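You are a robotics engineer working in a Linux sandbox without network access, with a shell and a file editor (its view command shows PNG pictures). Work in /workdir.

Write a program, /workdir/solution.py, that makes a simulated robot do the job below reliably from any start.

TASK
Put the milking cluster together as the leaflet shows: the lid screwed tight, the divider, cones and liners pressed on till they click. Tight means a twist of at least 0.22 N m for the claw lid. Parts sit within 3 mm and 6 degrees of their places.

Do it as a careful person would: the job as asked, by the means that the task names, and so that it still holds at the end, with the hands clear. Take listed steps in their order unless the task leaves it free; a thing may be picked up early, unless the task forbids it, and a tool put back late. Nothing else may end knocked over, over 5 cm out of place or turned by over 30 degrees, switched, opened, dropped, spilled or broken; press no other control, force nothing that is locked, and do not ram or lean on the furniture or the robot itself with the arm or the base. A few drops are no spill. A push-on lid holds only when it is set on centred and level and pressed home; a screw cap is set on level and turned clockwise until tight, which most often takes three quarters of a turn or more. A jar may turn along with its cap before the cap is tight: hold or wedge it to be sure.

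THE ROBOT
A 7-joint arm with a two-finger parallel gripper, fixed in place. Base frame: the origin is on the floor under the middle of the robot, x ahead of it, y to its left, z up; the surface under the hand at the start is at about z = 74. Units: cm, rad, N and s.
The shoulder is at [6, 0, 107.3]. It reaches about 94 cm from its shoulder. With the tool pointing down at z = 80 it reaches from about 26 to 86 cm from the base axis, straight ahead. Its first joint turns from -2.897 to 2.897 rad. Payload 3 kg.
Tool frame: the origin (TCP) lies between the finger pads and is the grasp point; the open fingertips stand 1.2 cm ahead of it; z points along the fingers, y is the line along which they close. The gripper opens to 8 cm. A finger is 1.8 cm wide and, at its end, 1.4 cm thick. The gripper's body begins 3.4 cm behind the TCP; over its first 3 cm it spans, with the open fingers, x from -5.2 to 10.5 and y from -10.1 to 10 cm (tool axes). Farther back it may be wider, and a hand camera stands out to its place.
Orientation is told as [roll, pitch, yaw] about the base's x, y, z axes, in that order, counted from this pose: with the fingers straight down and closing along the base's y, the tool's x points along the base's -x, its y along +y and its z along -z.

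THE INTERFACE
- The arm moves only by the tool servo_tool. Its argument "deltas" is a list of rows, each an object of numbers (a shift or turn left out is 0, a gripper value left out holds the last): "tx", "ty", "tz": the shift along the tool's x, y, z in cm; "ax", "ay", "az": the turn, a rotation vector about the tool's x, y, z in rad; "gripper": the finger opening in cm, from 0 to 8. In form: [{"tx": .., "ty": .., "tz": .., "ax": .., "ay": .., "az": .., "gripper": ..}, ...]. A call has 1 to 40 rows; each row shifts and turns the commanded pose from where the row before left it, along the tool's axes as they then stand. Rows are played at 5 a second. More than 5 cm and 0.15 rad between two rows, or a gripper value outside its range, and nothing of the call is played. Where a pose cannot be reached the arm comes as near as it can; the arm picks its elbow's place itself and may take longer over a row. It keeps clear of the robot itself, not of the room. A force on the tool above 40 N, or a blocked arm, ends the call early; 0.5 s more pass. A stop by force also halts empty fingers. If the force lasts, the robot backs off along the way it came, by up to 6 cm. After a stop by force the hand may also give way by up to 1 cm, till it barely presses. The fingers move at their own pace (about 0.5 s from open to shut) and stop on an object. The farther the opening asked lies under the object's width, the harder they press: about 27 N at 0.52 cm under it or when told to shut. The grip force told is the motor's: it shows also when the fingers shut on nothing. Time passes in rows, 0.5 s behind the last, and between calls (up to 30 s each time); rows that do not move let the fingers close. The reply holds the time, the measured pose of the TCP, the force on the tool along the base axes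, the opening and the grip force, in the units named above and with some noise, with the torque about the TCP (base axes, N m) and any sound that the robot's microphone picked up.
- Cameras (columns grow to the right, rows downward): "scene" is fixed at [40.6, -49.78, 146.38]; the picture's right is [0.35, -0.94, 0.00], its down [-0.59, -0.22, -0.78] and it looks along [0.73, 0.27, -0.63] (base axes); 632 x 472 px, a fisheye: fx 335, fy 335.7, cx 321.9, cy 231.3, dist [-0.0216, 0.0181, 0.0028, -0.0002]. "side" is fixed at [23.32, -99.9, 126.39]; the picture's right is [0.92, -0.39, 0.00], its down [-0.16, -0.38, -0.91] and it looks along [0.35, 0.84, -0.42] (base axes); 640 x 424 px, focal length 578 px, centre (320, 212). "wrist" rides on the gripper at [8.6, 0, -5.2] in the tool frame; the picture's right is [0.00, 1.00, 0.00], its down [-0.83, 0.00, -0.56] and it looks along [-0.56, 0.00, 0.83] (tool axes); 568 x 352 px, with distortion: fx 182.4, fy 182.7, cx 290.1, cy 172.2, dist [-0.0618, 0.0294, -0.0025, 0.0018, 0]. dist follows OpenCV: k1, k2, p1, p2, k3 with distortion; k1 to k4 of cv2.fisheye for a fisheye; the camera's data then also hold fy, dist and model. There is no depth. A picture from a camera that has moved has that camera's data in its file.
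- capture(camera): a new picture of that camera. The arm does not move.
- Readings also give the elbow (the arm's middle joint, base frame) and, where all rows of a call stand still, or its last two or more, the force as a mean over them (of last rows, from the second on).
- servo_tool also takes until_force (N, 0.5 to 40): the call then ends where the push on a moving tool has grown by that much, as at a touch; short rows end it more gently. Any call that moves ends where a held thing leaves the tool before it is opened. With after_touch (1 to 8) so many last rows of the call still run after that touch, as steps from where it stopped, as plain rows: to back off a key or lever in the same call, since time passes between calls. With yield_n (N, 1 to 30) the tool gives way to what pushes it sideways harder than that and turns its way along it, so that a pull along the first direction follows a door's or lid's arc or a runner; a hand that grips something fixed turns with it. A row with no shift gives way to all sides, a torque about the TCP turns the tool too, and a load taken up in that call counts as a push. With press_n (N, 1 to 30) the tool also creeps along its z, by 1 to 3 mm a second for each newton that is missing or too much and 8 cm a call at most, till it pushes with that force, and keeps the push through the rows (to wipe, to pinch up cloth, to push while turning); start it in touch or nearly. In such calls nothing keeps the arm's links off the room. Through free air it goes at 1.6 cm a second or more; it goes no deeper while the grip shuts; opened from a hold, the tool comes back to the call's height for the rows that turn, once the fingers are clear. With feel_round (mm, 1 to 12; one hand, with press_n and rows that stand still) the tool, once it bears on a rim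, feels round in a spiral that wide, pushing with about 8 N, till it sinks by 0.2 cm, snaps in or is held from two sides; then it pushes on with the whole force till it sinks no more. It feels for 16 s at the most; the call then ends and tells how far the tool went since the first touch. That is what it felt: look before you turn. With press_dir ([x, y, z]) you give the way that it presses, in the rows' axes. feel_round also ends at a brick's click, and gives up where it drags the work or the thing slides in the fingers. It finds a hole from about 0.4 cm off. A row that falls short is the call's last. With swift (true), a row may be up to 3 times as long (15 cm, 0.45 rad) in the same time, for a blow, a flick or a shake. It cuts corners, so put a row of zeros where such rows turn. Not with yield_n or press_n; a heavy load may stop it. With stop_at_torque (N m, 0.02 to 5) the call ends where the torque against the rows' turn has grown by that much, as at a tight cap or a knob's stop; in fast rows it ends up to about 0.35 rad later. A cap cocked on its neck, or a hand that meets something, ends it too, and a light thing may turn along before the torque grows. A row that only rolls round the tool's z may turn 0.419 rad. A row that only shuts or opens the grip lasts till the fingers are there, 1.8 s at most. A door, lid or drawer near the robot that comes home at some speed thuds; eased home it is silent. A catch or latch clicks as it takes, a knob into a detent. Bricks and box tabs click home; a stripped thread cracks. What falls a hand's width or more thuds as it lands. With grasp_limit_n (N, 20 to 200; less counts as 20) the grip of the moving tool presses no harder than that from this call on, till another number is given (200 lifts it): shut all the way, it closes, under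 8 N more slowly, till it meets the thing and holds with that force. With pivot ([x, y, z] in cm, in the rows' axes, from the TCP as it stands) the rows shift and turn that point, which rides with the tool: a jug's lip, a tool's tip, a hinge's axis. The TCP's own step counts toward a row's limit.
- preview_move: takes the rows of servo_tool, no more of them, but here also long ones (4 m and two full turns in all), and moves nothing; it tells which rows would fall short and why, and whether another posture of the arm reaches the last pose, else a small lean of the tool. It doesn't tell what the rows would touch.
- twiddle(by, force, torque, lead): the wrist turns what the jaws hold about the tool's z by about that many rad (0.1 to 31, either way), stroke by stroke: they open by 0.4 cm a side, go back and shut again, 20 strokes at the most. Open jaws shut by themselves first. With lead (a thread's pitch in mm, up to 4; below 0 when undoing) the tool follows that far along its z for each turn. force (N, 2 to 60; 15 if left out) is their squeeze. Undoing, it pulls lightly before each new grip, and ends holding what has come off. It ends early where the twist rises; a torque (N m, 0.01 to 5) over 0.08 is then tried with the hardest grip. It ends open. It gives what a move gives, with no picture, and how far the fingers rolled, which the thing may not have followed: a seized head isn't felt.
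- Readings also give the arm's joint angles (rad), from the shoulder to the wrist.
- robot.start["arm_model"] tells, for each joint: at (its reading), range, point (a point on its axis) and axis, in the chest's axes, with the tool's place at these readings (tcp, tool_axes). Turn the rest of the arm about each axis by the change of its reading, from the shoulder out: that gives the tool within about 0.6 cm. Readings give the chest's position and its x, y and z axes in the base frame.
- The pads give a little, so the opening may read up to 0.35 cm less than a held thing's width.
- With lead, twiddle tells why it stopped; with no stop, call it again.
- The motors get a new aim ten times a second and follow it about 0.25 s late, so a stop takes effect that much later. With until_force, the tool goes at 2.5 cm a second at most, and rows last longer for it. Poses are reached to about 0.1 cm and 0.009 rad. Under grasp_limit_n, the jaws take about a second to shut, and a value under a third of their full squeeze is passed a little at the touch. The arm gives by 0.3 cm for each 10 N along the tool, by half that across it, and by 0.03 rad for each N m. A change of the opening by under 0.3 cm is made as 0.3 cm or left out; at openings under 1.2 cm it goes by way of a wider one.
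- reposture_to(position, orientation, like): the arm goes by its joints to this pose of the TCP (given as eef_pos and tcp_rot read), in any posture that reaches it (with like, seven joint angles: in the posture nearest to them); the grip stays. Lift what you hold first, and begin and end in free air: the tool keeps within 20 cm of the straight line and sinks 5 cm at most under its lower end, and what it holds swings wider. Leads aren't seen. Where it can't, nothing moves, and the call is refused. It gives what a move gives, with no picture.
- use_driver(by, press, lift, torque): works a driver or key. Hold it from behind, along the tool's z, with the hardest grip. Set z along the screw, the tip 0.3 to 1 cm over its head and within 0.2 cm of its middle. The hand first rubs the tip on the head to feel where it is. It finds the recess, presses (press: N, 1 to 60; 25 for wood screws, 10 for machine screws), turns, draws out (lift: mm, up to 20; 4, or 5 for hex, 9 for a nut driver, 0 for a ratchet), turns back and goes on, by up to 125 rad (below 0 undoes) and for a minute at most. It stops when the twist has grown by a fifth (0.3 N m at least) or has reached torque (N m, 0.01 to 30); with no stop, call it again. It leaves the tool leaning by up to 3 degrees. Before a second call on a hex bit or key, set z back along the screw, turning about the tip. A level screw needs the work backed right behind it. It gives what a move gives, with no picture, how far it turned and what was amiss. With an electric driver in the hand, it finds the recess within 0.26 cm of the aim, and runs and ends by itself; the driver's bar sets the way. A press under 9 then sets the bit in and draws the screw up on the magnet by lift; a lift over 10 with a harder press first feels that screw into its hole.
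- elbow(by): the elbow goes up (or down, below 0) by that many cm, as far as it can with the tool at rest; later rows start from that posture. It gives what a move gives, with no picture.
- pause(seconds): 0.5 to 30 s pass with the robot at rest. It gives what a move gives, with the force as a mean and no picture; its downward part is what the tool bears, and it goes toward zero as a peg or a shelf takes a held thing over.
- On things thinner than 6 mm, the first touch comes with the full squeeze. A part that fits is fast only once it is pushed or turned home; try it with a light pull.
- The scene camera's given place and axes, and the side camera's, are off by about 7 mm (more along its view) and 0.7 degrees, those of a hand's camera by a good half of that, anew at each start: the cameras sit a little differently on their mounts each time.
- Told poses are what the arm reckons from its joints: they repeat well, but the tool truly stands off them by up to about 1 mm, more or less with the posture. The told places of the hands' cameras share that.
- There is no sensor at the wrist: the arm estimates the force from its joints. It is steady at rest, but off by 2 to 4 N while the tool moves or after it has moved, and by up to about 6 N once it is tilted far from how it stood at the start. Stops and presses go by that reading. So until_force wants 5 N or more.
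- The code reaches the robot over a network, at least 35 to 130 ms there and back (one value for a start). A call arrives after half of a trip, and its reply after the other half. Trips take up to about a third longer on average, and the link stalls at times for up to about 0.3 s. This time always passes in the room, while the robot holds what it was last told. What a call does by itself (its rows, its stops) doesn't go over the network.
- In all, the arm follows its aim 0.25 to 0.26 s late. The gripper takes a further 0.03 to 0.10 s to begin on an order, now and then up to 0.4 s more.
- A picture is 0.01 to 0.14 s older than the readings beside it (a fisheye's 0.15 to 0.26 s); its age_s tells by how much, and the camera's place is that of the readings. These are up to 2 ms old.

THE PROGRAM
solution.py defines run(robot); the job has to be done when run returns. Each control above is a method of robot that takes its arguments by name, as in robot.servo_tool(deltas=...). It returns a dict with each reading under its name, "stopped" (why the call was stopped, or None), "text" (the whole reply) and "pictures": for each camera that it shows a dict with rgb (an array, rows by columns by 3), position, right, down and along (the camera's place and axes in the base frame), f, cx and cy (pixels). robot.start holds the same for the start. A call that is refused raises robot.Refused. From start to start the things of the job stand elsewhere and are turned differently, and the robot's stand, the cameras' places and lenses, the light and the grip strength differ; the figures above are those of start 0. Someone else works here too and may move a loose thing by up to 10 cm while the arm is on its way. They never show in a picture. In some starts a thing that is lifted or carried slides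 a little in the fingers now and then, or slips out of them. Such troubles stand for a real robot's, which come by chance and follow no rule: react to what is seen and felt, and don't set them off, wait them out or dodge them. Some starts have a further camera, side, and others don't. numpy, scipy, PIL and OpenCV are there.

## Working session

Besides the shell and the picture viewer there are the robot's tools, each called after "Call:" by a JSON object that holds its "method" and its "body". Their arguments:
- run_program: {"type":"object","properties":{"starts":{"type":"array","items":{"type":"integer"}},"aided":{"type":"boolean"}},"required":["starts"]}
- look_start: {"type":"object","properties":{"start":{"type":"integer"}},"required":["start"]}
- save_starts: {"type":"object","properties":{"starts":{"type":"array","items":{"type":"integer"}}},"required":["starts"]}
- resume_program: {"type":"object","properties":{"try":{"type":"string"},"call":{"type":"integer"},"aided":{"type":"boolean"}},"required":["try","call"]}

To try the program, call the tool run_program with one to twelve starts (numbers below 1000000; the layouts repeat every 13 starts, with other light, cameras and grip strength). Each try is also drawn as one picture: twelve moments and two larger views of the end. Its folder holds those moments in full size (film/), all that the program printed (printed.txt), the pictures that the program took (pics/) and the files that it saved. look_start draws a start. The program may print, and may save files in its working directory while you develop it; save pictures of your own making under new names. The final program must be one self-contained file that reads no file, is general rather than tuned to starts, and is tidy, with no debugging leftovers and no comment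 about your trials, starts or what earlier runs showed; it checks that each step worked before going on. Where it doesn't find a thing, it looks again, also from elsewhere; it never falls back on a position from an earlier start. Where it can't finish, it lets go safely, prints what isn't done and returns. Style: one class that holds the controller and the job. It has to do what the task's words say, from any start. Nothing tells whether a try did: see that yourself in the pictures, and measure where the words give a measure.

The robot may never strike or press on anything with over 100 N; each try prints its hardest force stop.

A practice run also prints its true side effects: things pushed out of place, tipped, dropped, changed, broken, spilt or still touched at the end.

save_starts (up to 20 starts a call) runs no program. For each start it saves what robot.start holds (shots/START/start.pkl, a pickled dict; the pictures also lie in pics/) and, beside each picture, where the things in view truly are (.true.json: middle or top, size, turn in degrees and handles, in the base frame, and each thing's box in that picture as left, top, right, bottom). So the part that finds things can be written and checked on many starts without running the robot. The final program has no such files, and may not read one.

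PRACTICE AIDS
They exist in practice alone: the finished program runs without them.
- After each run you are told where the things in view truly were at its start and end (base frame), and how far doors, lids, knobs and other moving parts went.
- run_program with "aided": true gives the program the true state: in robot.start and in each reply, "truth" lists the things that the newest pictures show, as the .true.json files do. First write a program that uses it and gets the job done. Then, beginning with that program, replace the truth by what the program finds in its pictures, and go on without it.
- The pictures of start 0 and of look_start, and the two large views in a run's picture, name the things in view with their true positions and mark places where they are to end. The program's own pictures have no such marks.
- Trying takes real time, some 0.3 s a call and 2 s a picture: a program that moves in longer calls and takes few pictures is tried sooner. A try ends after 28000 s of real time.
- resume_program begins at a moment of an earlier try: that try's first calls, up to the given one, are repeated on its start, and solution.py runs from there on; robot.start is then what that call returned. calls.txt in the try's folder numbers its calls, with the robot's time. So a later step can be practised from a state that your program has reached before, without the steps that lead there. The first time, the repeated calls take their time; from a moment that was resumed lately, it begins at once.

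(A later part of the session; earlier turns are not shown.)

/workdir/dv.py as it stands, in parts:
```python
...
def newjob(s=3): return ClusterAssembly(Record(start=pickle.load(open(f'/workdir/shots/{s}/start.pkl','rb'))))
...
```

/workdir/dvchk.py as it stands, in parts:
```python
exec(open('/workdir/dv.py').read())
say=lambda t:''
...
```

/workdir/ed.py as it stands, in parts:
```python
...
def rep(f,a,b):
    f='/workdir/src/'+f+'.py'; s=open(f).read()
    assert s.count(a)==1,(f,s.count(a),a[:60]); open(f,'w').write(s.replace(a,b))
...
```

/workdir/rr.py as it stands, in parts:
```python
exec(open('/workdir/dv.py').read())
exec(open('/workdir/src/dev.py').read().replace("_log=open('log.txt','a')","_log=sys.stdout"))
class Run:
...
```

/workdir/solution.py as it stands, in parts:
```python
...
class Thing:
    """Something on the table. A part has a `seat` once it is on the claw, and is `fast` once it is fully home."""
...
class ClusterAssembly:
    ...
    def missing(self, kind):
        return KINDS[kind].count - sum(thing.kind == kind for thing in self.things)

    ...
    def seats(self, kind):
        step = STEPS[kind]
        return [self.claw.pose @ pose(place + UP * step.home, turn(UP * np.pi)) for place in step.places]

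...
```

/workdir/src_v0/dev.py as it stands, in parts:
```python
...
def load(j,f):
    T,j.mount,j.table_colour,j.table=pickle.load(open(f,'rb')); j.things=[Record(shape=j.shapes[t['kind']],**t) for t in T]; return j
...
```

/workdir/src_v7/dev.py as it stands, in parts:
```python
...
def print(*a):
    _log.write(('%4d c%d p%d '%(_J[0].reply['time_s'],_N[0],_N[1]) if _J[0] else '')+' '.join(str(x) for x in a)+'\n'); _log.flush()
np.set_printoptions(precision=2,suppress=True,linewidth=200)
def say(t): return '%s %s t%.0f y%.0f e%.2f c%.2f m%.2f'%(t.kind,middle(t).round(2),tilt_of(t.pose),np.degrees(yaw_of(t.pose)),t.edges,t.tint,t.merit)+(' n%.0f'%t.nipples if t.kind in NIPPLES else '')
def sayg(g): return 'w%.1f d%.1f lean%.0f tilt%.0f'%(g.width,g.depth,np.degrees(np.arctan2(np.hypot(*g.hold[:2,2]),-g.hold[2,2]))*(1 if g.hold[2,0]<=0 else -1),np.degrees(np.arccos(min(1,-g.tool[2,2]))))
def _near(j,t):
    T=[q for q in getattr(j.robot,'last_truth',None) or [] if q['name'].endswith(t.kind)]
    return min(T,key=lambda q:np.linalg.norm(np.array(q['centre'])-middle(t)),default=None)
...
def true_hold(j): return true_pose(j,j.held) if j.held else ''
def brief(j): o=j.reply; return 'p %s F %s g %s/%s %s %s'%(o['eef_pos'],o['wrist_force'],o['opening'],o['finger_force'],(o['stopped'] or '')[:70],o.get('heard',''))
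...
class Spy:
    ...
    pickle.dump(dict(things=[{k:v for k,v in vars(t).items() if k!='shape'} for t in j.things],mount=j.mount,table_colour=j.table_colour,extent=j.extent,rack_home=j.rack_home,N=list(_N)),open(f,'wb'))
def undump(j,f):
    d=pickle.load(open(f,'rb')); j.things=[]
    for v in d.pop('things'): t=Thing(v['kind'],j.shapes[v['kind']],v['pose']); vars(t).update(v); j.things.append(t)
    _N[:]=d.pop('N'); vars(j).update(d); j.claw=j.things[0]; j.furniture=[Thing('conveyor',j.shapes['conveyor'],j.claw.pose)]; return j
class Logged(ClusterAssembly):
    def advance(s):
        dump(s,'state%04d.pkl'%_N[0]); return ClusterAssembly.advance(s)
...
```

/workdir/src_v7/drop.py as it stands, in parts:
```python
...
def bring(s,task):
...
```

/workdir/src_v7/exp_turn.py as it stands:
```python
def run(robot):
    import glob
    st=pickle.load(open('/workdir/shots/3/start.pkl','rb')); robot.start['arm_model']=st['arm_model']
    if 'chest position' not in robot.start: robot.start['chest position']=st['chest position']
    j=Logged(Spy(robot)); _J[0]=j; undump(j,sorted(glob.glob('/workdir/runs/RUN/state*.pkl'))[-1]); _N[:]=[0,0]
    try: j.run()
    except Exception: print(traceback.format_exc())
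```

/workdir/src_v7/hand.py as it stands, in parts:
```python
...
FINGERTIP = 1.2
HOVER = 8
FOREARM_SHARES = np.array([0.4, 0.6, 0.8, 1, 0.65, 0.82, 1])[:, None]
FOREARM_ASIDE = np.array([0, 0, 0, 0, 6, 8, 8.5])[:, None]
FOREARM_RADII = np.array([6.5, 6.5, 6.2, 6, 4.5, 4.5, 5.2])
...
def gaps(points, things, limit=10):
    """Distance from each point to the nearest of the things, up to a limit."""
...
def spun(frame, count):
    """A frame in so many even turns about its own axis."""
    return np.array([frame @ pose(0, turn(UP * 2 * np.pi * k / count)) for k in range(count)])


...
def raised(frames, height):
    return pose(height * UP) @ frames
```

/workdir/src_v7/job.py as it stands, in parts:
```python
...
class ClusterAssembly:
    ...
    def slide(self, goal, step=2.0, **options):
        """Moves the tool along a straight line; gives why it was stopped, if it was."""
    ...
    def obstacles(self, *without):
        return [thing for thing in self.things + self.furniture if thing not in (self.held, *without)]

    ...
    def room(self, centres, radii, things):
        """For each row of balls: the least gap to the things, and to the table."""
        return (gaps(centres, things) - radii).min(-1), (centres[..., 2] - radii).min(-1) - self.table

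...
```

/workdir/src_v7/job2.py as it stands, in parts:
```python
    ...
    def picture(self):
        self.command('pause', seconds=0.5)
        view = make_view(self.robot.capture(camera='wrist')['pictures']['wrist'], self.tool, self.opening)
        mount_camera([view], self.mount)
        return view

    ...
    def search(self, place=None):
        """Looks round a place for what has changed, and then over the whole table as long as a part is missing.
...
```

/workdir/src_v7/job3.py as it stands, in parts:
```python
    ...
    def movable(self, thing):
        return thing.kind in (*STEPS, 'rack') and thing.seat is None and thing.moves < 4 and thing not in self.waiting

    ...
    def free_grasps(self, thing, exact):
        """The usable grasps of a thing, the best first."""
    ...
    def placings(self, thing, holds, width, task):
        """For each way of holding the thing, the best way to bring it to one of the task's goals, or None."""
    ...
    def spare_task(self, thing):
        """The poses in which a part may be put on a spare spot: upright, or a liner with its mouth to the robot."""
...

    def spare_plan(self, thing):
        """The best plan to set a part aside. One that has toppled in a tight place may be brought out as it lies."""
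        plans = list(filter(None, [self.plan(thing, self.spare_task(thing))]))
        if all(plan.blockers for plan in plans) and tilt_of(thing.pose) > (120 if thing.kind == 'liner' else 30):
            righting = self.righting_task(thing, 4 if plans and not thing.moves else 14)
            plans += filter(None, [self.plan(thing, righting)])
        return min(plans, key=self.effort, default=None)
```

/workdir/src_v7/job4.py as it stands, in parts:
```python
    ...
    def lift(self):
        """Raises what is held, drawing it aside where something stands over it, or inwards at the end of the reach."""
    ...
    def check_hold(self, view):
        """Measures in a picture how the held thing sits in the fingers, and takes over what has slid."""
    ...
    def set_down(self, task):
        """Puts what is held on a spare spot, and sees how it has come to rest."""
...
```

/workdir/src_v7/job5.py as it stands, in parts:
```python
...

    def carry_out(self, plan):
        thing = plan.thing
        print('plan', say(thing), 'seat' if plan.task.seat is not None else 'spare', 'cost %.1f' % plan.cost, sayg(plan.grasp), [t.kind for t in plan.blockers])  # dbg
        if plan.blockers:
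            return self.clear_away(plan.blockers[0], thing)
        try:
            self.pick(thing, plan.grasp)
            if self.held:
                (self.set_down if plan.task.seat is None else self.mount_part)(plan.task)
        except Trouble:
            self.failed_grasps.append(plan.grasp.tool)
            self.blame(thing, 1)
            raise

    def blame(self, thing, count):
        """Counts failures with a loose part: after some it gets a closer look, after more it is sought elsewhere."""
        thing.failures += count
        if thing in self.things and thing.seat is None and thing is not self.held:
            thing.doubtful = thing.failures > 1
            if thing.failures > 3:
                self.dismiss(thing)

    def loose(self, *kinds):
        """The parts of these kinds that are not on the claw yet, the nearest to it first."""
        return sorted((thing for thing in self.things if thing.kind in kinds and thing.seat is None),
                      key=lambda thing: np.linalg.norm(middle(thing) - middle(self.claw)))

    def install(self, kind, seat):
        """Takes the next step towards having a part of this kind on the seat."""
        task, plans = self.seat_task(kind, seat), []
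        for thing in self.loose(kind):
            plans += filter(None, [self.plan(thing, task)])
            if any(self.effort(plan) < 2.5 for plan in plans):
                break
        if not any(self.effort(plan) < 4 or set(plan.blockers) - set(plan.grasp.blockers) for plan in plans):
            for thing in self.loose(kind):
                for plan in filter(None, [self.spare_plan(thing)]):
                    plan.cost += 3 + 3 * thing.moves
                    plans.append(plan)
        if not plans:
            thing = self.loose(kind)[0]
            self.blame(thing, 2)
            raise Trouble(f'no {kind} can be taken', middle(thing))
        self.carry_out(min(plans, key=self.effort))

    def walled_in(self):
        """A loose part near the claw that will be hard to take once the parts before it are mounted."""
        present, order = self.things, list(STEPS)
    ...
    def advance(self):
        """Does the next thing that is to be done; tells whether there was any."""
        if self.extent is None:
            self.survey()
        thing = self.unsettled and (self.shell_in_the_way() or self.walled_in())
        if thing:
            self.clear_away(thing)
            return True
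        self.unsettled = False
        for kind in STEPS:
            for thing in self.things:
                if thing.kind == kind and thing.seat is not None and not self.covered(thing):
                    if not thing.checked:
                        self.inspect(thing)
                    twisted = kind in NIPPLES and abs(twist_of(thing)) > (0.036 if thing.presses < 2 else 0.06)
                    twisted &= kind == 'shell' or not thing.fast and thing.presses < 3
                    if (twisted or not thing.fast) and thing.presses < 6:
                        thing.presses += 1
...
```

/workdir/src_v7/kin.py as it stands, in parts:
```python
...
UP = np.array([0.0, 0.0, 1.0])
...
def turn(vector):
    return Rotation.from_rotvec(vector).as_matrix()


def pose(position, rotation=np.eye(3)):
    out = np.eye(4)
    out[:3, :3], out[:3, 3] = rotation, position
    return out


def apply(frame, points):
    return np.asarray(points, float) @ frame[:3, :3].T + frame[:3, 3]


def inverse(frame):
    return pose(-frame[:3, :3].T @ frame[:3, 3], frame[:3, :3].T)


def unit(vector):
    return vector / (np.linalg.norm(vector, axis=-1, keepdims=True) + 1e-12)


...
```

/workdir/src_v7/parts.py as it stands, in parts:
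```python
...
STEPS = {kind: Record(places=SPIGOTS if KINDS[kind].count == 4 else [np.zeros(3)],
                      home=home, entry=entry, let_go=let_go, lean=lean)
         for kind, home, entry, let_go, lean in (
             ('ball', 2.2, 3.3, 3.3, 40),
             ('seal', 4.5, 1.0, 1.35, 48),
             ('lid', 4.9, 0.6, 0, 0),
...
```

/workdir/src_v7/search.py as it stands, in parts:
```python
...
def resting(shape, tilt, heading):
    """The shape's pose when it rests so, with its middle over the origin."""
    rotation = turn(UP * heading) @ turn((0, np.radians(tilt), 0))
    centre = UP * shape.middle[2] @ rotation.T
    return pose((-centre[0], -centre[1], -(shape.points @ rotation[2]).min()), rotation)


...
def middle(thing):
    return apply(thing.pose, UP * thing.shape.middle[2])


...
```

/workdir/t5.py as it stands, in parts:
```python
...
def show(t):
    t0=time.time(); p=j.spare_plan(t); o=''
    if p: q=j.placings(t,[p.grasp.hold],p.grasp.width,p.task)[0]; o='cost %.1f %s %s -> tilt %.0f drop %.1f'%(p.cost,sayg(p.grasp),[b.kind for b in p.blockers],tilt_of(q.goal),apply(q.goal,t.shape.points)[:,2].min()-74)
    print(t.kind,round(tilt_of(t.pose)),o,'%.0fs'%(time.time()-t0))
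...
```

```bash
cd /workdir && cat > e6.py <<'E'
from ed import *
rep('job3','''    def spare_plan(self, thing):''','''    def raking_task(self, rake, thing):
        """The poses in which a long part reaches down behind a thing, leaning the way that it is to be drawn."""
        points, others = apply(thing.pose, thing.shape.points), self.obstacles(rake, thing)
        bearing = np.arctan2(*(self.arm.points[0] - middle(thing))[1::-1])
        goals, costs = [], []
        for off in np.linspace(-1, 1, 11):
            heading = turn(UP * (bearing + off))
            stroke = np.linspace(0, RAKE_STROKE, 29)[:, None, None] * heading[:, 0]
            cramped = np.mean(gaps(raised(points, 0.4) + stroke, others).min(1) < 0.3)
            for tilt, height in ((0.3, 0.6), (0.5, 0.6), (0.65, 1.1), (0.8, 1.1)):
                for where in spun(pose(middle(thing), heading @ turn((0, tilt, 0))), 12):
                    where = raised(where, points[:, 2].min() + height - apply(where, rake.shape.points)[:, 2].min())
                    tip = apply(where, rake.shape.points[rake.shape.points[:, 2] < 6])
                    behind = stroke[np.argmax(gaps(tip - stroke, [thing]).min(1) > 0.35), 0]
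                    if gaps(tip - behind + stroke[::4], others).min() > 0.3:
                        goals.append(pose(-behind) @ where)
                        costs.append(4 * (1 - np.cos(off)) + 10 * cramped + tilt)
        return goals and Record(seat=None, goals=lambda hold: (np.array(goals), np.array(costs)), thing=thing)

    def spare_plan(self, thing):'''.replace('raised(points, 0.4)','points + 0.4 * UP'))
rep('hand','HOVER = 8\n','HOVER = 8\nRAKE_STROKE = 7\n')
rep('job5','''    def carry_out(self, plan):
''','''    def raking_plan(self, thing):
        """The best plan to draw in a thing that lies out of reach, with a shell or a liner for a rake."""
        plans = []
        for rake in self.loose('shell', 'liner'):
            if rake is not thing and self.movable(rake) and all(plan.blockers for plan in plans):
                task = self.raking_task(rake, thing)
                plans += filter(None, [task and self.plan(rake, task)])
        return min(plans, key=self.effort, default=None)

    def draw_in(self, task):
        """Rakes a thing towards the robot with the held part, puts that down and sees where the thing has got to."""
        thing, placing = task.thing, self.bring(task)
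        self.check_hold(self.picture())
        tool = placing.goal @ inverse(self.in_hand)
        self.slide(raised(tool, 4))
        self.slide(tool, 0.3, until_force=9)
        print('  behind', (self.tool - tool)[:3, 3], brief(self), true_hold(self))  # dbg
        start, balls = self.tool, self.balls()
        stroke = np.linspace(0, RAKE_STROKE, 15)[:, None] * unit(placing.goal[:3, 2] * (1, 1, 0))
        free = self.room(apply(start, balls[:, :3]) + stroke[:, None], balls[:, 3], self.obstacles(thing))[0]
        self.slide(pose(stroke[np.minimum.accumulate(free) >= min(0, free[0])][-1]) @ start, 0.3, until_force=12)
        print('  raked', (self.tool - start)[:3, 3], brief(self), true_hold(self))  # dbg
        thing.pose, thing.failures = pose(0.9 * (self.tool - start)[:3, 3] * (1, 1, 0)) @ thing.pose, 0
        self.lift()
        self.set_down(self.spare_task(self.held))
        self.search(middle(thing))

    def carry_out(self, plan, then=None):
''')
rep('job5','''                (self.set_down if plan.task.seat is None else self.mount_part)(plan.task)''','''                (then or (self.set_down if plan.task.seat is None else self.mount_part))(plan.task)''')
rep('job5','''            thing = self.loose(kind)[0]
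            self.blame(thing, 2)
''','''            thing = self.loose(kind)[0]
            far = np.linalg.norm((middle(thing) - self.arm.points[0])[:2]) > 85
            plan = far and thing.failures > 1 and self.raking_plan(thing)
            if plan:
                return self.carry_out(plan, self.draw_in)
            self.blame(thing, 2)
''')
E
python e6.py; ls runs/045_start126/state* | head -20 | xargs -n1 basename | tr '\n' ' '
cat > rk.py <<'E'
exec(open('/workdir/dv.py').read())
import time
src=open('/workdir/src/dev.py').read()
exec(src[src.index('def undump'):src.index('class Logged')]); _N=[0,0]
exec(src[src.index('def say(t)'):src.index('def _near')])
j=undump(newjob(),sys.argv[1]); j.joints=np.array([0,.3,0,1.8,0,.8,0])
t=j.loose('divider')[0]
for xy in [(86.9,41.4),(93.9,32.3),(92,38),(94,38),(96,34),(88,44),(91,42)]:
    t.pose=pose((*xy,74),turn(UP*1.0)); t0=time.time()
    p=j.raking_plan(t)
    r=np.hypot(xy[0]-6,xy[1])
    if p:
        pl=j.placings(p.thing,[p.grasp.hold],p.grasp.width,p.task)[0]; a=pl.goal[:3,2]
        print(xy,'r%.1f'%r,say(p.thing)[:32],sayg(p.grasp),'cost %.1f'%p.cost,[b.kind for b in p.blockers],'tilt %.0f'%np.degrees(np.arccos(a[2])),'dir',unit(a[:2]).round(2),'tcp',pl.tool[:3,3].round(1),'%.0fs'%(time.time()-t0))
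    else: print(xy,'r%.1f'%r,None,'%.0fs'%(time.time()-t0))
E
timeout 550 python rk.py runs/045_start126/state0302.pkl 2>&1 | tail -12 | cut -c1-220
```

```text
state0000.pkl state0107.pkl state0149.pkl state0211.pkl state0245.pkl state0302.pkl state0342.pkl state0364.pkl state0446.pkl state0487.pkl state0582.pkl state0625.pkl state0654.pkl state0838.pkl state0929.pkl state0951.pkl state1034.pkl state1077.pkl state1105.pkl state1139.pkl (86.9, 41.4) r90.9 liner [65.35 16.55 76.37] t83 y6 w5.4 d0.0 lean40 tilt44 cost 4.2 [] tilt 29 dir [-0.1 -1. ] tcp [86.9 41.4 82.3] 8s
(93.9, 32.3) r93.6 shell [50.05  2.57 79.9 ] t0 y15 w4.3 d0.0 lean-8 tilt8 cost 1.9 [] tilt 46 dir [-0.99 -0.15] tcp [90.8 31.8 83.6] 13s
(92, 38) r94.0 liner [65.35 16.55 76.37] t83 y6 w3.5 d3.1 lean-80 tilt3 cost 9.7 [] tilt 46 dir [-0.15 -0.99] tcp [88.6 36.4 81.9] 7s
(94, 38) r95.9 None 58s
(96, 34) r96.2 None 57s
(88, 44) r93.1 liner [65.35 16.55 76.37] t83 y6 w5.9 d1.6 lean40 tilt46 cost 7.6 [] tilt 37 dir [-0.27 -0.96] tcp [86.5 42.6 83.2] 8s
(91, 42) r94.8 shell [50.05  2.57 79.9 ] t0 y15 w4.3 d0.6 lean-16 tilt16 cost 2.6 [] tilt 46 dir [-0.79 -0.61] tcp [87.9 39.8 84.2] 14s
```

```bash
cd /workdir; python - <<'E'
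from ed import *
rep('job5',"for rake in self.loose('shell', 'liner'):\n            if rake is not thing","for rake in self.loose('shell') + self.loose('liner'):\n            if rake is not thing")
E
awk '$1>=325 && $1<=420 {printf "%s:%s ", $1, substr($4,1,3)}' runs/052_start165/calls.txt
cat > src/resume2.py <<'E'
_find=Logged.find
def find(s,kind,*a,**k):
    if kind in ('ball','seal','lid') and s.claw:
        if s.missing(kind):
            seat=s.seats(kind)[0]; t=Thing(kind,s.shapes[kind],seat,seat); t.fast=t.checked=True; s.things.append(t)
        return
    return _find(s,kind,*a,**k)
Logged.find=find
_adv=Logged.advance
def advance(s):
    if _N[0]>520 or any(t.kind=='divider' and t.fast for t in s.things): return False
    return _adv(s)
Logged.advance=advance
def run(robot):
    st=pickle.load(open('/workdir/shots/3/start.pkl','rb')); robot.start['arm_model']=st['arm_model']
    if 'chest position' not in robot.start: robot.start['chest position']=st['chest position']
    j=Logged(Spy(robot)); _J[0]=j
    try: j.run()
    except Exception: print(traceback.format_exc())
E
./build.sh src/dev.py src/resume2.py; python -m py_compile solution.py; rm -f log.txt
```

```text
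325:twi 326:ser 327:ser 328:pau 329:cap 330:rep 331:pau 332:cap 333:rep 334:rep 335:rep 336:rep 337:rep 338:pau 339:cap 340:ser 341:rep 342:rep 343:rep 344:pau 345:cap 346:ser 347:ser 348:ser 349:ser 350:pau 351:cap 352:ser 353:ser 354:rep 355:rep 356:rep 357:rep 358:pau 359:cap 360:rep 361:rep 362:pau 363:cap 364:rep 365:rep 366:rep 367:pau 368:cap 369:rep 370:rep 371:pau 372:cap 373:rep 374:pau 375:cap 376:ser 377:rep 378:pau 379:cap 380:rep 381:pau 382:cap 383:rep 384:pau 385:cap 386:rep 387:pau 388:cap 389:rep 390:pau 391:cap 392:ser 393:rep 394:pau 395:cap 396:rep 397:pau 398:cap 399:rep 400:pau 401:cap 402:rep 403:rep 404:pau 405:cap 406:rep 407:pau 408:cap 409:rep 410:pau 411:cap 412:rep 413:pau 414:cap 415:rep 416:pau 417:cap 418:rep 419:rep 420:pau 
```

Call:
{"method": "resume_program", "body": {"try": "052_start165", "call": 367, "aided": true}}

```text
start 165: the program ran to its end; ended at 876 s after 197 calls; force stops 0; side effects: none; picture: runs/054_start165/film.png
truly, at the start (base frame, cm): valve ball middle [76.4, 29.1, 75.8], turned 89.0 degrees; claw seal middle [78.0, 45.0, 75.8], turned -90.0 degrees; teat cup shell middle [55.0, -8.0, 79.9], turned 104.0 degrees; teat cup shell middle [49.5, 2.7, 79.9], turned -112.0 degrees; teat cup shell middle [83.3, -36.1, 79.9], turned -91.0 degrees; teat cup shell middle [73.2, -46.3, 79.9], turned -109.0 degrees; claw lid middle [48.5, 50.9, 76.0], turned 2.0 degrees; air divider middle [87.7, 34.4, 75.1], turned -28.0 degrees; amber sight cone middle [59.3, 54.9, 76.1], turned -118.0 degrees; teat cup liner middle [80.0, 5.5, 76.1], turned -24.0 degrees; amber sight cone middle [80.8, 17.3, 76.1], turned 69.0 degrees; teat cup liner middle [65.3, 16.5, 76.4], turned 151.0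 degrees; amber sight cone middle [57.1, 45.5, 76.1], turned -65.0 degrees; teat cup liner middle [59.0, -28.5, 76.1], turned 134.0 degrees; amber sight cone middle [67.5, 46.5, 76.1], turned -35.0 degrees; teat cup liner middle [51.7, -23.3, 76.1], turned 157.0 degrees
truly, at the end (base frame, cm): valve ball middle [67.0, 7.1, 77.2], turned 44.0 degrees; claw seal middle [67.1, 7.0, 78.7], turned -88.0 degrees; teat cup shell middle [55.0, -8.0, 79.9], turned 104.0 degrees; teat cup shell middle [49.5, 2.7, 79.9], turned -112.0 degrees; teat cup shell middle [83.3, -36.1, 79.9], turned -91.0 degrees; teat cup shell middle [73.2, -46.3, 79.9], turned -109.0 degrees; claw lid middle [67.0, 7.0, 80.9], turned 163.0 degrees; air divider middle [93.9, 32.3, 75.1], turned -28.0 degrees; amber sight cone middle [59.3, 54.9, 76.1], turned -118.0 degrees; teat cup liner middle [55.0, 30.6, 76.1], turned 74.0 degrees; amber sight cone middle [80.8, 17.3, 76.1], turned 69.0 degrees; teat cup liner middle [65.3, 16.5, 76.4], turned 151.0 degrees; amber sight cone middle [57.1, 45.5, 76.1], turned -65.0 degrees; teat cup liner middle [59.0, -28.5, 76.1], turned 134.0 degrees; amber sight cone middle [67.5, 46.5, 76.1], turned -35.0 degrees; teat cup liner middle [51.7, -23.3, 76.1], turned 157.0 degrees
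```

```bash
cd /workdir && cp final_v7.py solution.py; d=$(ls -d runs/*start165 | tail -1); echo $d; grep -v -E "push|shut|on seat|  found (cone|shell|liner)" $d/log.txt | head -70 | cut -c1-215
```

```text
runs/054_start165
 605 c48 p14   found claw [66.86  7.04 76.8 ] t0 y-0 e0.44 c0.44 m0.71
 605 c48 p14   found rack [ 72.11 -21.87  77.98] t0 y173 e0.68 c0.68 m0.83
 605 c48 p14   found leaflet [95.4   7.03 87.02] t0 y0 e0.55 c0.55 m0.81
 605 c48 p14   found board [77.92 35.9  74.8 ] t0 y0 e0.63 c0.63 m1.16
 646 c71 p18   found divider [93.83 32.23 75.1 ] t0 y62 e0.82 c0.64 m1.07 n173
 646 c71 p18 surveyed claw [66.97  6.97 76.8 ] t0 y-0 e0.64 c0.64 m0.71 [-0.1   0.04  0.19 -0.    0.   -0.  ] [ 49.92 102.05 -43.54  51.59]
 646 c71 p18 TROUBLE a ball is nowhere to be seen [66.97  6.97 76.8 ] p [66.88, 6.93, 98.09] F [0.3, -0.9, 0.1] g 7.99/0.0   
 646 c71 p18 Looking again: a ball is nowhere to be seen.
 680 c84 p21 TROUBLE a ball is nowhere to be seen [66.97  6.97 76.8 ] p [65.38, 0.95, 99.4] F [2.1, -0.4, 0.8] g 7.99/0.0   
 680 c84 p21 Looking again: a ball is nowhere to be seen.
 703 c98 p24 TROUBLE a ball is nowhere to be seen [66.97  6.97 76.8 ] p [65.36, 0.89, 99.45] F [2.6, 1.9, -0.2] g 7.99/0.1   
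 703 c98 p24 Looking again: a ball is nowhere to be seen.
 726 c112 p27 TROUBLE a ball is nowhere to be seen [66.97  6.97 76.8 ] p [65.38, 0.94, 99.38] F [2.6, 0.7, 3.2] g 7.99/0.0   
 726 c112 p27 Looking again: a ball is nowhere to be seen.
 749 c126 p30 TROUBLE a ball is nowhere to be seen [66.97  6.97 76.8 ] p [65.39, 1.0, 99.42] F [1.5, 0.8, 1.1] g 7.99/0.0   
 749 c126 p30 Looking again: a ball is nowhere to be seen.
 772 c140 p33 TROUBLE a ball is nowhere to be seen [66.97  6.97 76.8 ] p [65.39, 0.97, 99.4] F [2.3, 0.1, -0.1] g 7.99/0.0   
 772 c140 p33 Looking again: a ball is nowhere to be seen.
 795 c154 p36 TROUBLE a ball is nowhere to be seen [66.97  6.97 76.8 ] p [65.36, 0.97, 99.39] F [-0.1, 0.8, 0.0] g 7.99/0.1   
 795 c154 p36 Looking again: a ball is nowhere to be seen.
 819 c168 p39 TROUBLE a ball is nowhere to be seen [66.97  6.97 76.8 ] p [65.33, 0.94, 99.43] F [0.0, 1.8, 0.9] g 7.99/0.0   
 819 c168 p39 Looking again: a ball is nowhere to be seen.
 842 c182 p42 TROUBLE a ball is nowhere to be seen [66.97  6.97 76.8 ] p [65.36, 0.95, 99.39] F [1.0, 1.1, -0.3] g 7.99/0.0   
 842 c182 p42 Looking again: a ball is nowhere to be seen.
 866 c196 p45 TROUBLE a ball is nowhere to be seen [66.97  6.97 76.8 ] p [65.37, 0.92, 99.41] F [-0.4, 0.7, 1.8] g 7.99/0.0   
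 866 c196 p45 Giving up: a ball is nowhere to be seen.
 876 c197 p45 Not done: 1 divider, 4 cone, 4 shell, 4 liner not properly in place.
 876 c197 p45 END 876.2
```

```bash
cd /workdir && python - <<'E'
p='src/resume2.py'; s=open(p).read()
s=s.replace("_adv=Logged.advance","""_sur=Logged.survey
def survey(s):
    _sur(s)
    for t in s.things:
        if t.seat is not None: t.pose=t.seat=s.seats(t.kind)[0]
Logged.survey=survey
_adv=Logged.advance""")
open(p,'w').write(s)
E
./build.sh src/dev.py src/resume2.py; python -m py_compile solution.py
```

```text
(no output)
```

Call:
{"method": "resume_program", "body": {"try": "052_start165", "call": 367, "aided": true}}

```text
start 165: the program ran to its end; ended at 1015 s after 323 calls; force stops 0; side effects: none; picture: runs/055_start165/film.png
truly, at the start (base frame, cm): valve ball middle [76.4, 29.1, 75.8], turned 89.0 degrees; claw seal middle [78.0, 45.0, 75.8], turned -90.0 degrees; teat cup shell middle [55.0, -8.0, 79.9], turned 104.0 degrees; teat cup shell middle [49.5, 2.7, 79.9], turned -112.0 degrees; teat cup shell middle [83.3, -36.1, 79.9], turned -91.0 degrees; teat cup shell middle [73.2, -46.3, 79.9], turned -109.0 degrees; claw lid middle [48.5, 50.9, 76.0], turned 2.0 degrees; air divider middle [87.7, 34.4, 75.1], turned -28.0 degrees; amber sight cone middle [59.3, 54.9, 76.1], turned -118.0 degrees; teat cup liner middle [80.0, 5.5, 76.1], turned -24.0 degrees; amber sight cone middle [80.8, 17.3, 76.1], turned 69.0 degrees; teat cup liner middle [65.3, 16.5, 76.4], turned 151.0 degrees; amber sight cone middle [57.1, 45.5, 76.1], turned -65.0 degrees; teat cup liner middle [59.0, -28.5, 76.1], turned 134.0 degrees; amber sight cone middle [67.5, 46.5, 76.1], turned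 -35.0 degrees; teat cup liner middle [51.7, -23.3, 76.1], turned 157.0 degrees
truly, at the end (base frame, cm): claw seal middle [67.1, 7.0, 78.7], turned -88.0 degrees; teat cup shell middle [55.0, -8.0, 79.9], turned 104.0 degrees; teat cup shell middle [51.9, -41.0, 79.9], turned -180.0 degrees; teat cup shell middle [83.3, -36.1, 79.9], turned -91.0 degrees; teat cup shell middle [73.2, -46.3, 79.9], turned -109.0 degrees; claw lid middle [67.0, 7.0, 80.9], turned 163.0 degrees; air divider middle [67.0, 7.0, 83.0], turned 91.0 degrees; amber sight cone middle [59.3, 54.9, 76.1], turned -118.0 degrees; teat cup liner middle [55.0, 30.6, 76.1], turned 74.0 degrees; amber sight cone middle [80.8, 17.3, 76.1], turned 69.0 degrees; teat cup liner middle [65.3, 16.5, 76.4], turned 151.0 degrees; amber sight cone middle [57.1, 45.5, 76.1], turned -65.0 degrees; teat cup liner middle [59.0, -28.5, 76.1], turned 134.0 degrees; amber sight cone middle [67.5, 46.5, 76.1], turned -35.0 degrees; teat cup liner middle [51.7, -23.3, 76.1], turned 157.0 degrees; leaflet middle [95.4, 7.0, 87.3], turned -90.0 degrees
truly, parts that move: twenty-second conveyor roller turns from 0 (shut) to 360 (open) degrees: 0 at the start, 0 to 0 on the way, 0 at the end; stop button of the van charger slides from 0 (shut) to 2 (open) mm: -0 at the start, -0 to -0 on the way, -0 at the end
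```

```bash
cd /workdir && cp final_v7.py solution.py; d=$(ls -d runs/*start165 | tail -1); echo $d; grep -v -E "push|shut|on seat|Looking|  found (cone|shell|liner|claw|rack|leaflet|board)" $d/log.txt | head -60 | cut -c1-200
```

```text
runs/055_start165
 642 c71 p18   found divider [93.83 32.24 75.1 ] t0 y63 e0.79 c0.65 m1.06 n177
 642 c71 p18 surveyed claw [66.96  6.98 76.8 ] t0 y-0 e0.64 c0.64 m0.71 [-0.09  0.05  0.18 -0.    0.   -0.  ] [ 49.92 102.06 -43.54  51.59]
 642 c71 p18 TROUBLE no divider can be taken [93.81 32.25 75.1 ] p [66.93, 6.91, 98.09] F [0.6, 1.3, 1.7] g 7.99/0.0   
 679 c88 p23   confirm divider [93.83 32.17 75.1 ] t0 y-28 e0.60 c0.70 m0.95 n57 | true-est [0.07 0.13 0.  ] tilt 0 yaw -28 [(0, 0.94), (0, 0.95), (180, 0.8), (109, 0.34), (42, 0.46)]
 679 c88 p23 plan shell [50.    2.48 79.9 ] t0 y158 e0.77 c0.77 m1.07 n30 spare cost 2.0 w4.3 d0.0 lean-8 tilt8 []
 701 c93 p24   track shell [49.98  2.49 79.9 ] t0 y158 e0.65 c0.65 m1.07 n30 shift 0.03 turn -0.1 | true-est [ 0.04 -0.   -0.  ] tilt 0 yaw -112
 708 c99 p25   track shell [49.97  2.49 79.9 ] t0 y158 e0.67 c0.67 m1.07 n30 shift 0.01 turn 0.6 | true-est [ 0.05  0.   -0.  ] tilt 0 yaw -112
 722 c110 p25   gripped p [49.93, 2.5, 84.25] F [1.8, 0.7, 2.2] g 4.22/44.8  
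 725 c111 p25   lifted [0. 0. 8.] p [49.94, 2.52, 92.32] F [2.8, 0.5, 1.3] g 4.22/44.6  
 739 c124 p26   hold shell e0.67 [ 0.02  0.   -0.06] across 0.02 0.3 | true-est [0.11 0.04 0.06] tilt 46 yaw -172
 744 c126 p26   behind [ 0.04 -0.02 -0.  ] p [90.79, 31.72, 83.54] F [1.2, 1.1, -0.8] g 4.22/45.0   | true-est [0.1  0.1  0.09] tilt 46 yaw -171
 750 c127 p26   raked [-6.95 -0.97  0.02] p [83.84, 30.75, 83.56] F [1.5, 0.2, -0.9] g 4.22/43.4   | true-est [ 0.15 -0.03  0.07] tilt 46 yaw -170
 755 c130 p26   lifted [-4.  0.  8.] p [79.85, 30.71, 91.61] F [-0.3, 0.1, -1.1] g 4.22/44.1  
 770 c143 p27   hold shell e0.59 [-0.27  0.01  0.01] across 0.22 1.2 | true-est [ 0.01 -0.12  0.03] tilt 1 yaw -179
 770 c143 p27   SLID
 784 c153 p29   set down shell [ 51.96 -41.53  79.9 ] t0 y92 e0.79 c0.79 m1.07 n16 | true-est [-0.04 -0.03 -0.  ] tilt 0 yaw -180
 802 c166 p32 plan divider [88.03 32.35 75.1 ] t0 y-27 e0.73 c0.74 m0.95 n57 spare cost 5.3 w2.6 d0.7 lean-40 tilt40 []
 811 c171 p33   track divider [87.99 32.33 75.1 ] t0 y-31 e0.83 c0.96 m0.95 n57 shift 0.04 turn -3.6 | true-est [0.11 0.07 0.  ] tilt 0 yaw -30
 818 c177 p34   track divider [88.01 32.29 75.1 ] t0 y-28 e0.54 c0.96 m0.95 n57 shift 0.04 turn 2.5 | true-est [0.09 0.11 0.  ] tilt 0 yaw -30
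 831 c186 p34   gripped p [87.56, 32.3, 76.27] F [1.3, -1.3, -1.2] g 2.44/42.9  
 836 c189 p34   lifted [-6.06 -3.5   8.  ] p [81.54, 28.74, 84.22] F [-0.2, 1.2, -0.4] g 2.44/43.0  
 846 c197 p35   hold divider e0.64 [-0.72 -0.01  1.05] across 0.41 0.0 | true-est [-0.02  0.44 -0.31] tilt 5 yaw 98
 846 c197 p35   SLID
 861 c208 p37   set down divider [66.15 36.15 75.1 ] t0 y98 e0.81 c0.87 m0.95 n47 | true-est [0.05 0.05 0.  ] tilt 0 yaw 99
 861 c208 p37 plan divider [66.15 36.15 75.1 ] t0 y98 e0.81 c0.87 m0.95 n47 seat cost 0.1 w2.6 d0.7 lean-8 tilt8 []
 865 c212 p38   track divider [66.03 36.1  75.1 ] t0 y99 e0.58 c0.72 m0.95 n47 shift 0.14 turn 1.2 | true-est [0.17 0.1  0.  ] tilt 0 yaw 99
 872 c218 p39   track divider [66.04 36.09 75.1 ] t0 y100 e0.43 c0.72 m0.95 n47 shift 0.01 turn 0.6 | true-est [0.16 0.11 0.  ] tilt 0 yaw 99
 884 c226 p39   gripped p [66.09, 36.16, 76.41] F [1.0, 0.9, 2.0] g 2.44/42.7  
 886 c227 p39   lifted [0. 0. 8.] p [66.15, 36.22, 84.39] F [0.7, -0.3, 0.8] g 2.44/43.7  
 897 c237 p40   hold divider e0.80 [-0.48  0.01  0.47] across 0.05 0.0 | true-est [ 0.08  0.06 -0.2 ] tilt 0 yaw 85
 897 c237 p40   SLID
 912 c248 p40   lowered 0.63 p [66.8, 6.74, 85.44] F [-2.4, 0.6, 14.6] g 2.44/43.6   | true-est [-0.12 -0.32  0.37] tilt 1 yaw 85
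 915 c249 p40   felt [0.07, 0.23, -0.82] p [66.88, 6.96, 84.61] F [1.5, 0.5, 0.2] g 2.44/44.1 stopped in row 3: it sank and bears again, or is held from two sides;  
 931 c262 p43   inspect divider [66.94  6.97 82.99] t0 y84 e0.71 c0.63 m0.95 n103 [-0.02 -0.01 -0.01] | true-est [0.06 0.03 0.11] tilt 0 yaw 84
 954 c279 p43   lowered 0.01 p [66.95, 6.96, 84.31] F [-2.1, -0.1, 8.2] g 2.44/42.4   
 971 c292 p46   inspect divider [66.97  6.99 82.98] t1 y-179 e0.72 c0.62 m0.95 n113 [ 0.02  0.   -0.02] | true-est [0.03 0.01 0.12] tilt 0 yaw 91
 996 c310 p46   pressed -0.05 True
1010 c322 p49   inspect divider [66.96  7.02 82.83] t0 y-179 e0.64 c0.66 m0.95 n115 [ 0.    0.03 -0.17] | true-est [ 0.04 -0.02  0.17] tilt 0 yaw 91
1015 c323 p49 Not done: 4 cone, 4 shell, 4 liner not properly in place.
1015 c323 p49 END 1015.0
```

```bash
cd /workdir && cat > e7.py <<'E'
from ed import *
s=open('src/job3.py').read()
a=s.index("            for tilt, height in ((0.3, 0.6)"); b=s.index("        return goals and Record(seat=None")
s=s[:a]+'''            for tilt, share in ((0.3, 0.3), (0.5, 0.3), (0.65, 0.5), (0.8, 0.5), (0.5, 0.75), (0.75, 0.75)):
                for where in spun(pose(middle(thing), heading @ turn((0, tilt, 0))), 12):
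                    tine = apply(where, rake.shape.points[::2])
                    rise = UP * (points[:, 2].min() + share * np.ptp(points[:, 2]) - tine[:, 2].min())
                    shifts = rise - 1.4 * stroke
                    for shift in shifts[gaps(tine + shifts, [thing]).min(1) > 0.35][:1]:
                        if gaps(tine + shift + stroke[::6], others).min() > 0.3:
                            goals.append(pose(shift[0]) @ where)
                            costs.append(4 * (1 - np.cos(off)) + 10 * cramped + tilt + 3 * share)
'''+s[b:]
s=s.replace("np.linspace(0, RAKE_STROKE, 29)","np.linspace(0, RAKE_STROKE, 37)")
open('src/job3.py','w').write(s)
rep('job5','''            far = np.linalg.norm((middle(thing) - self.arm.points[0])[:2]) > 85
            plan = far and thing.failures > 1 and self.raking_plan(thing)
            if plan:
                return self.carry_out(plan, self.draw_in)
''','')
s=open('src/job5.py').read()
a=s.index("    def raking_plan(self, thing):"); b=s.index("    def draw_in(self, task):")
s=s[:a]+'''    def raking_plan(self):
        """The best plan to draw in a part that lies too far out for any grasp, with a shell or a liner for a rake."""
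        plans = []
        for thing in filter(self.movable, self.loose(*STEPS)):
            if np.linalg.norm((middle(thing) - self.arm.points[0])[:2]) > 85 and not self.free_grasps(thing, False):
                for rake in filter(self.movable, self.loose('shell') + self.loose('liner')):
                    task = rake is not thing and all(plan.blockers for plan in plans) and self.raking_task(rake, thing)
                    plans += filter(None, [task and self.plan(rake, task)])
        return min(plans, key=self.effort, default=None)

'''+s[b:]
s=s.replace("thing.pose, thing.failures = pose(0.9 * (self.tool - start)[:3, 3] * (1, 1, 0)) @ thing.pose, 0\n","thing.pose = pose(0.85 * (self.tool - start)[:3, 3] * (1, 1, 0)) @ thing.pose\n        thing.moves, thing.failures = thing.moves + 1, 0\n")
open('src/job5.py','w').write(s)
rep('job5','''        self.unsettled = False
        for kind in STEPS:''','''        plan = self.unsettled and self.raking_plan()
        if plan:
            self.carry_out(plan, self.draw_in)
            return True
        self.unsettled = False
        for kind in STEPS:''')
E
python e7.py
cat > rk.py <<'E'
exec(open('/workdir/dv.py').read())
import time
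src=open('/workdir/src/dev.py').read()
exec(src[src.index('def undump'):src.index('class Logged')]); _N=[0,0]
exec(src[src.index('def say(t)'):src.index('def _near')])
kind,x,y,tilt,yaw=sys.argv[2].split(','); xy=(float(x),float(y))
j=undump(newjob(),sys.argv[1]); j.joints=np.array([0,.3,0,1.8,0,.8,0])
t=j.loose(kind)[0]
t.pose=pose((*xy,74))@resting(t.shape,float(tilt),float(yaw)); t0=time.time()
n=len(j.free_grasps(t,False)); p=j.raking_plan(); r=np.hypot(xy[0]-6,xy[1])
if p:
    pl=j.placings(p.thing,[p.grasp.hold],p.grasp.width,p.task)[0]; a=pl.goal[:3,2]
    print(sys.argv[2],'r%.1f'%r,p.thing.kind,sayg(p.grasp),'cost %.1f'%p.cost,[b.kind for b in p.blockers],'tilt %.0f'%np.degrees(np.arccos(a[2])),'dir',unit(a[:2]).round(2),'tip',pl.goal[:3,3].round(1),'%.0fs'%(time.time()-t0))
else: print(sys.argv[2],'r%.1f'%r,'grasps',n,None,'%.0fs'%(time.time()-t0))
E
nproc; for c in divider,86.9,41.4,0,1 divider,93.9,32.3,0,1 divider,92,38,0,1 divider,94,38,0,1 cone,92,36,0,0 ball,92,38,0,0 liner,93,-38,77,0 liner,93,-38,77,1.2 shell,93,-42,0,0 shell,93,-40,-90,1 lid,92,40,0,0 divider,88,34,0,1; do echo $c; done | OMP_NUM_THREADS=1 timeout 560 xargs -P 4 -n1 python rk.py runs/045_start126/state0302.pkl 2>&1 | tail -20 | cut -c1-200
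```

```text
2
divider,94,38,0,1 r95.9 shell w4.3 d0.6 lean-8 tilt8 cost 4.8 [] tilt 43 dir [-0.92 -0.4 ] tip [97.  39.3 76.9] 20s
divider,93.9,32.3,0,1 r93.6 shell w4.3 d0.0 lean-8 tilt8 cost 3.3 [] tilt 46 dir [-0.99 -0.15] tip [97.9 32.9 76.4] 23s
divider,92,38,0,1 r94.0 shell w4.3 d0.0 lean-8 tilt8 cost 3.3 [] tilt 46 dir [-0.91 -0.4 ] tip [95.7 39.6 76.4] 25s
Traceback (most recent call last):
  File "/workdir/rk.py", line 8, in <module>
    t=j.loose(kind)[0]
      ~~~~~~~~~~~~~^^^
IndexError: list index out of range
divider,86.9,41.4,0,1 r90.9 shell w4.3 d0.0 lean32 tilt32 cost 4.6 [] tilt 29 dir [-0.1 -1. ] tip [87.3 45.7 75.5] 34s
cone,92,36,0,0 r93.2 shell w4.3 d0.0 lean40 tilt40 cost 6.5 [] tilt 43 dir [-0.82  0.57] tip [95.4 33.7 78.5] 27s
liner,93,-38,77,0 r94.9 shell w4.3 d0.0 lean-24 tilt24 cost 4.4 [] tilt 43 dir [-0.53  0.85] tip [ 93.  -38.   79.5] 23s
liner,93,-38,77,1.2 r94.9 shell w4.3 d0.0 lean16 tilt16 cost 4.7 [] tilt 43 dir [-0.53  0.85] tip [ 93.7 -39.2  79.5] 25s
Traceback (most recent call last):
  File "/workdir/rk.py", line 8, in <module>
    t=j.loose(kind)[0]
      ~~~~~~~~~~~~~^^^
IndexError: list index out of range
divider,88,34,0,1 r88.8 grasps 8 None 3s
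shell,93,-40,-90,1 r95.8 shell w4.3 d0.0 lean24 tilt24 cost 4.9 [] tilt 43 dir [-0.81  0.59] tip [ 95.4 -41.8  79.3] 21s
shell,93,-42,0,0 r96.6 grasps 0 None 70s
```

```bash
cd /workdir && python - <<'E'
from ed import *
rep('job3','''                    for shift in shifts[gaps(tine + shifts, [thing]).min(1) > 0.35][:1]:
''','''                    room = gaps(tine + shifts, [thing]).min(1)
                    for shift in shifts[(room > 0.35) & (np.minimum.accumulate(room) < 0)][:1]:  # just past the thing
''')
E
for c in divider,86.9,41.4,0,1 divider,93.9,32.3,0,1 liner,93,-38,77,0 liner,93,-38,77,1.2 shell,93,-40,-90,1 cone,92,36,0,0; do echo $c; done | OMP_NUM_THREADS=1 timeout 300 xargs -P 2 -n1 python rk.py runs/045_start126/state0302.pkl 2>&1 | tail -20 | cut -c1-200
cat > rk2.py <<'E'
exec(open('/workdir/dv.py').read())
src=open('/workdir/src/dev.py').read()
exec(src[src.index('def undump'):src.index('class Logged')]); _N=[0,0]
j=newjob(); j.joints=np.array([0,.3,0,1.8,0,.8,0]); n=0; seen=set()
for d in sorted(glob.glob('runs/0[34]*_start*'),reverse=True):
    lay=int(d.split('start')[1])%13; fs=sorted(glob.glob(d+'/state*.pkl'))
    if lay in seen or len(fs)<15 or 'state0000' not in fs[0]: continue
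    seen.add(lay)
    for f in fs[1::5]:
        undump(j,f)
        for t in j.loose(*STEPS):
            r=np.linalg.norm((middle(t)-j.arm.points[0])[:2])
            if r>85:
                k=len(j.free_grasps(t,False)); n+=1
                if k<4: print(lay,f,t.kind,middle(t).round(1),'r%.1f'%r,k)
print('checked',n,sorted(seen))
E
timeout 250 python rk2.py 2>&1 | tail -20 | cut -c1-160; ./build.sh src/dev.py src/resume2.py; python -m py_compile solution.py; awk '$1>=314 && $1<=332 {printf "%s:%s ", $1, substr($4,1,3)}' runs/045_start126/calls.txt
```

```text
divider,93.9,32.3,0,1 r93.6 shell w4.3 d0.0 lean-8 tilt8 cost 3.3 [] tilt 46 dir [-0.99 -0.15] tip [97.9 32.9 76.4] 11s
divider,86.9,41.4,0,1 r90.9 shell w4.3 d0.0 lean32 tilt32 cost 4.6 [] tilt 29 dir [-0.1 -1. ] tip [87.3 45.7 75.5] 17s
liner,93,-38,77,1.2 r94.9 shell w4.3 d0.0 lean16 tilt16 cost 4.7 [] tilt 43 dir [-0.53  0.85] tip [ 93.7 -39.2  79.5] 11s
shell,93,-40,-90,1 r95.8 shell w4.3 d0.0 lean24 tilt24 cost 4.9 [] tilt 43 dir [-0.81  0.59] tip [ 95.4 -41.8  79.3] 18s
cone,92,36,0,0 r93.2 shell w4.3 d0.0 lean40 tilt40 cost 6.5 [] tilt 43 dir [-0.82  0.57] tip [95.4 33.7 78.5] 13s
liner,93,-38,77,0 r94.9 grasps 0 None 59s
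9 runs/045_start126/state0342.pkl divider [86.9 41.4 75.1] r90.9 0
9 runs/045_start126/state1402.pkl divider [86.9 41.4 75.1] r90.9 0
9 runs/045_start126/state2634.pkl divider [86.9 41.4 75.1] r90.9 0
checked 81 [0, 1, 2, 3, 4, 5, 6, 7, 8, 9, 10, 11, 12]
314:cap 315:ser 316:ser 317:rep 318:rep 319:rep 320:rep 321:pau 322:cap 323:rep 324:rep 325:pau 326:cap 327:rep 328:rep 329:rep 330:pau 331:cap 332:rep 
```

Call:
{"method": "resume_program", "body": {"try": "045_start126", "call": 330, "aided": true}}

```text
start 126: the program ran to its end; ended at 898 s after 278 calls; force stops 0; side effects: none; picture: runs/056_start126/film.png
truly, at the start (base frame, cm): valve ball middle [76.4, 29.1, 75.8], turned 89.0 degrees; claw seal middle [78.0, 45.0, 75.8], turned -90.0 degrees; teat cup shell middle [55.0, -8.0, 79.9], turned 104.0 degrees; teat cup shell middle [49.5, 2.7, 79.9], turned -112.0 degrees; teat cup shell middle [83.3, -36.1, 79.9], turned -91.0 degrees; teat cup shell middle [73.2, -46.3, 79.9], turned -109.0 degrees; claw lid middle [48.5, 50.9, 76.0], turned 2.0 degrees; air divider middle [87.7, 34.4, 75.1], turned -28.0 degrees; amber sight cone middle [59.3, 54.9, 76.1], turned -118.0 degrees; teat cup liner middle [80.0, 5.5, 76.1], turned -24.0 degrees; amber sight cone middle [80.8, 17.3, 76.1], turned 69.0 degrees; teat cup liner middle [65.3, 16.5, 76.4], turned 151.0 degrees; amber sight cone middle [57.1, 45.5, 76.1], turned -65.0 degrees; teat cup liner middle [59.0, -28.5, 76.1], turned 134.0 degrees; amber sight cone middle [67.5, 46.5, 76.1], turned -35.0 degrees; teat cup liner middle [51.7, -23.3, 76.1], turned 157.0 degrees
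truly, at the end (base frame, cm): valve ball middle [67.0, 6.9, 77.2], turned -97.0 degrees; claw seal middle [67.0, 7.0, 78.7], turned -77.0 degrees; teat cup shell middle [55.0, -8.0, 79.9], turned 104.0 degrees; teat cup shell middle [66.6, 34.2, 79.9], turned 60.0 degrees; teat cup shell middle [83.3, -36.1, 79.9], turned -91.0 degrees; teat cup shell middle [73.2, -46.3, 79.9], turned -109.0 degrees; claw lid middle [67.0, 7.0, 80.9], turned 136.0 degrees; air divider middle [67.0, 7.0, 83.0], turned -90.0 degrees; amber sight cone middle [59.3, 54.9, 76.1], turned -118.0 degrees; teat cup liner middle [54.7, 30.4, 76.1], turned 74.0 degrees; amber sight cone middle [80.8, 17.3, 76.1], turned 69.0 degrees; teat cup liner middle [65.3, 16.5, 76.4], turned 151.0 degrees; amber sight cone middle [57.1, 45.5, 76.1], turned -65.0 degrees; teat cup liner middle [59.0, -28.5, 76.1], turned 134.0 degrees; amber sight cone middle [67.5, 46.5, 76.1], turned -35.0 degrees; teat cup liner middle [51.7, -23.3, 76.1], turned 157.0 degrees
```

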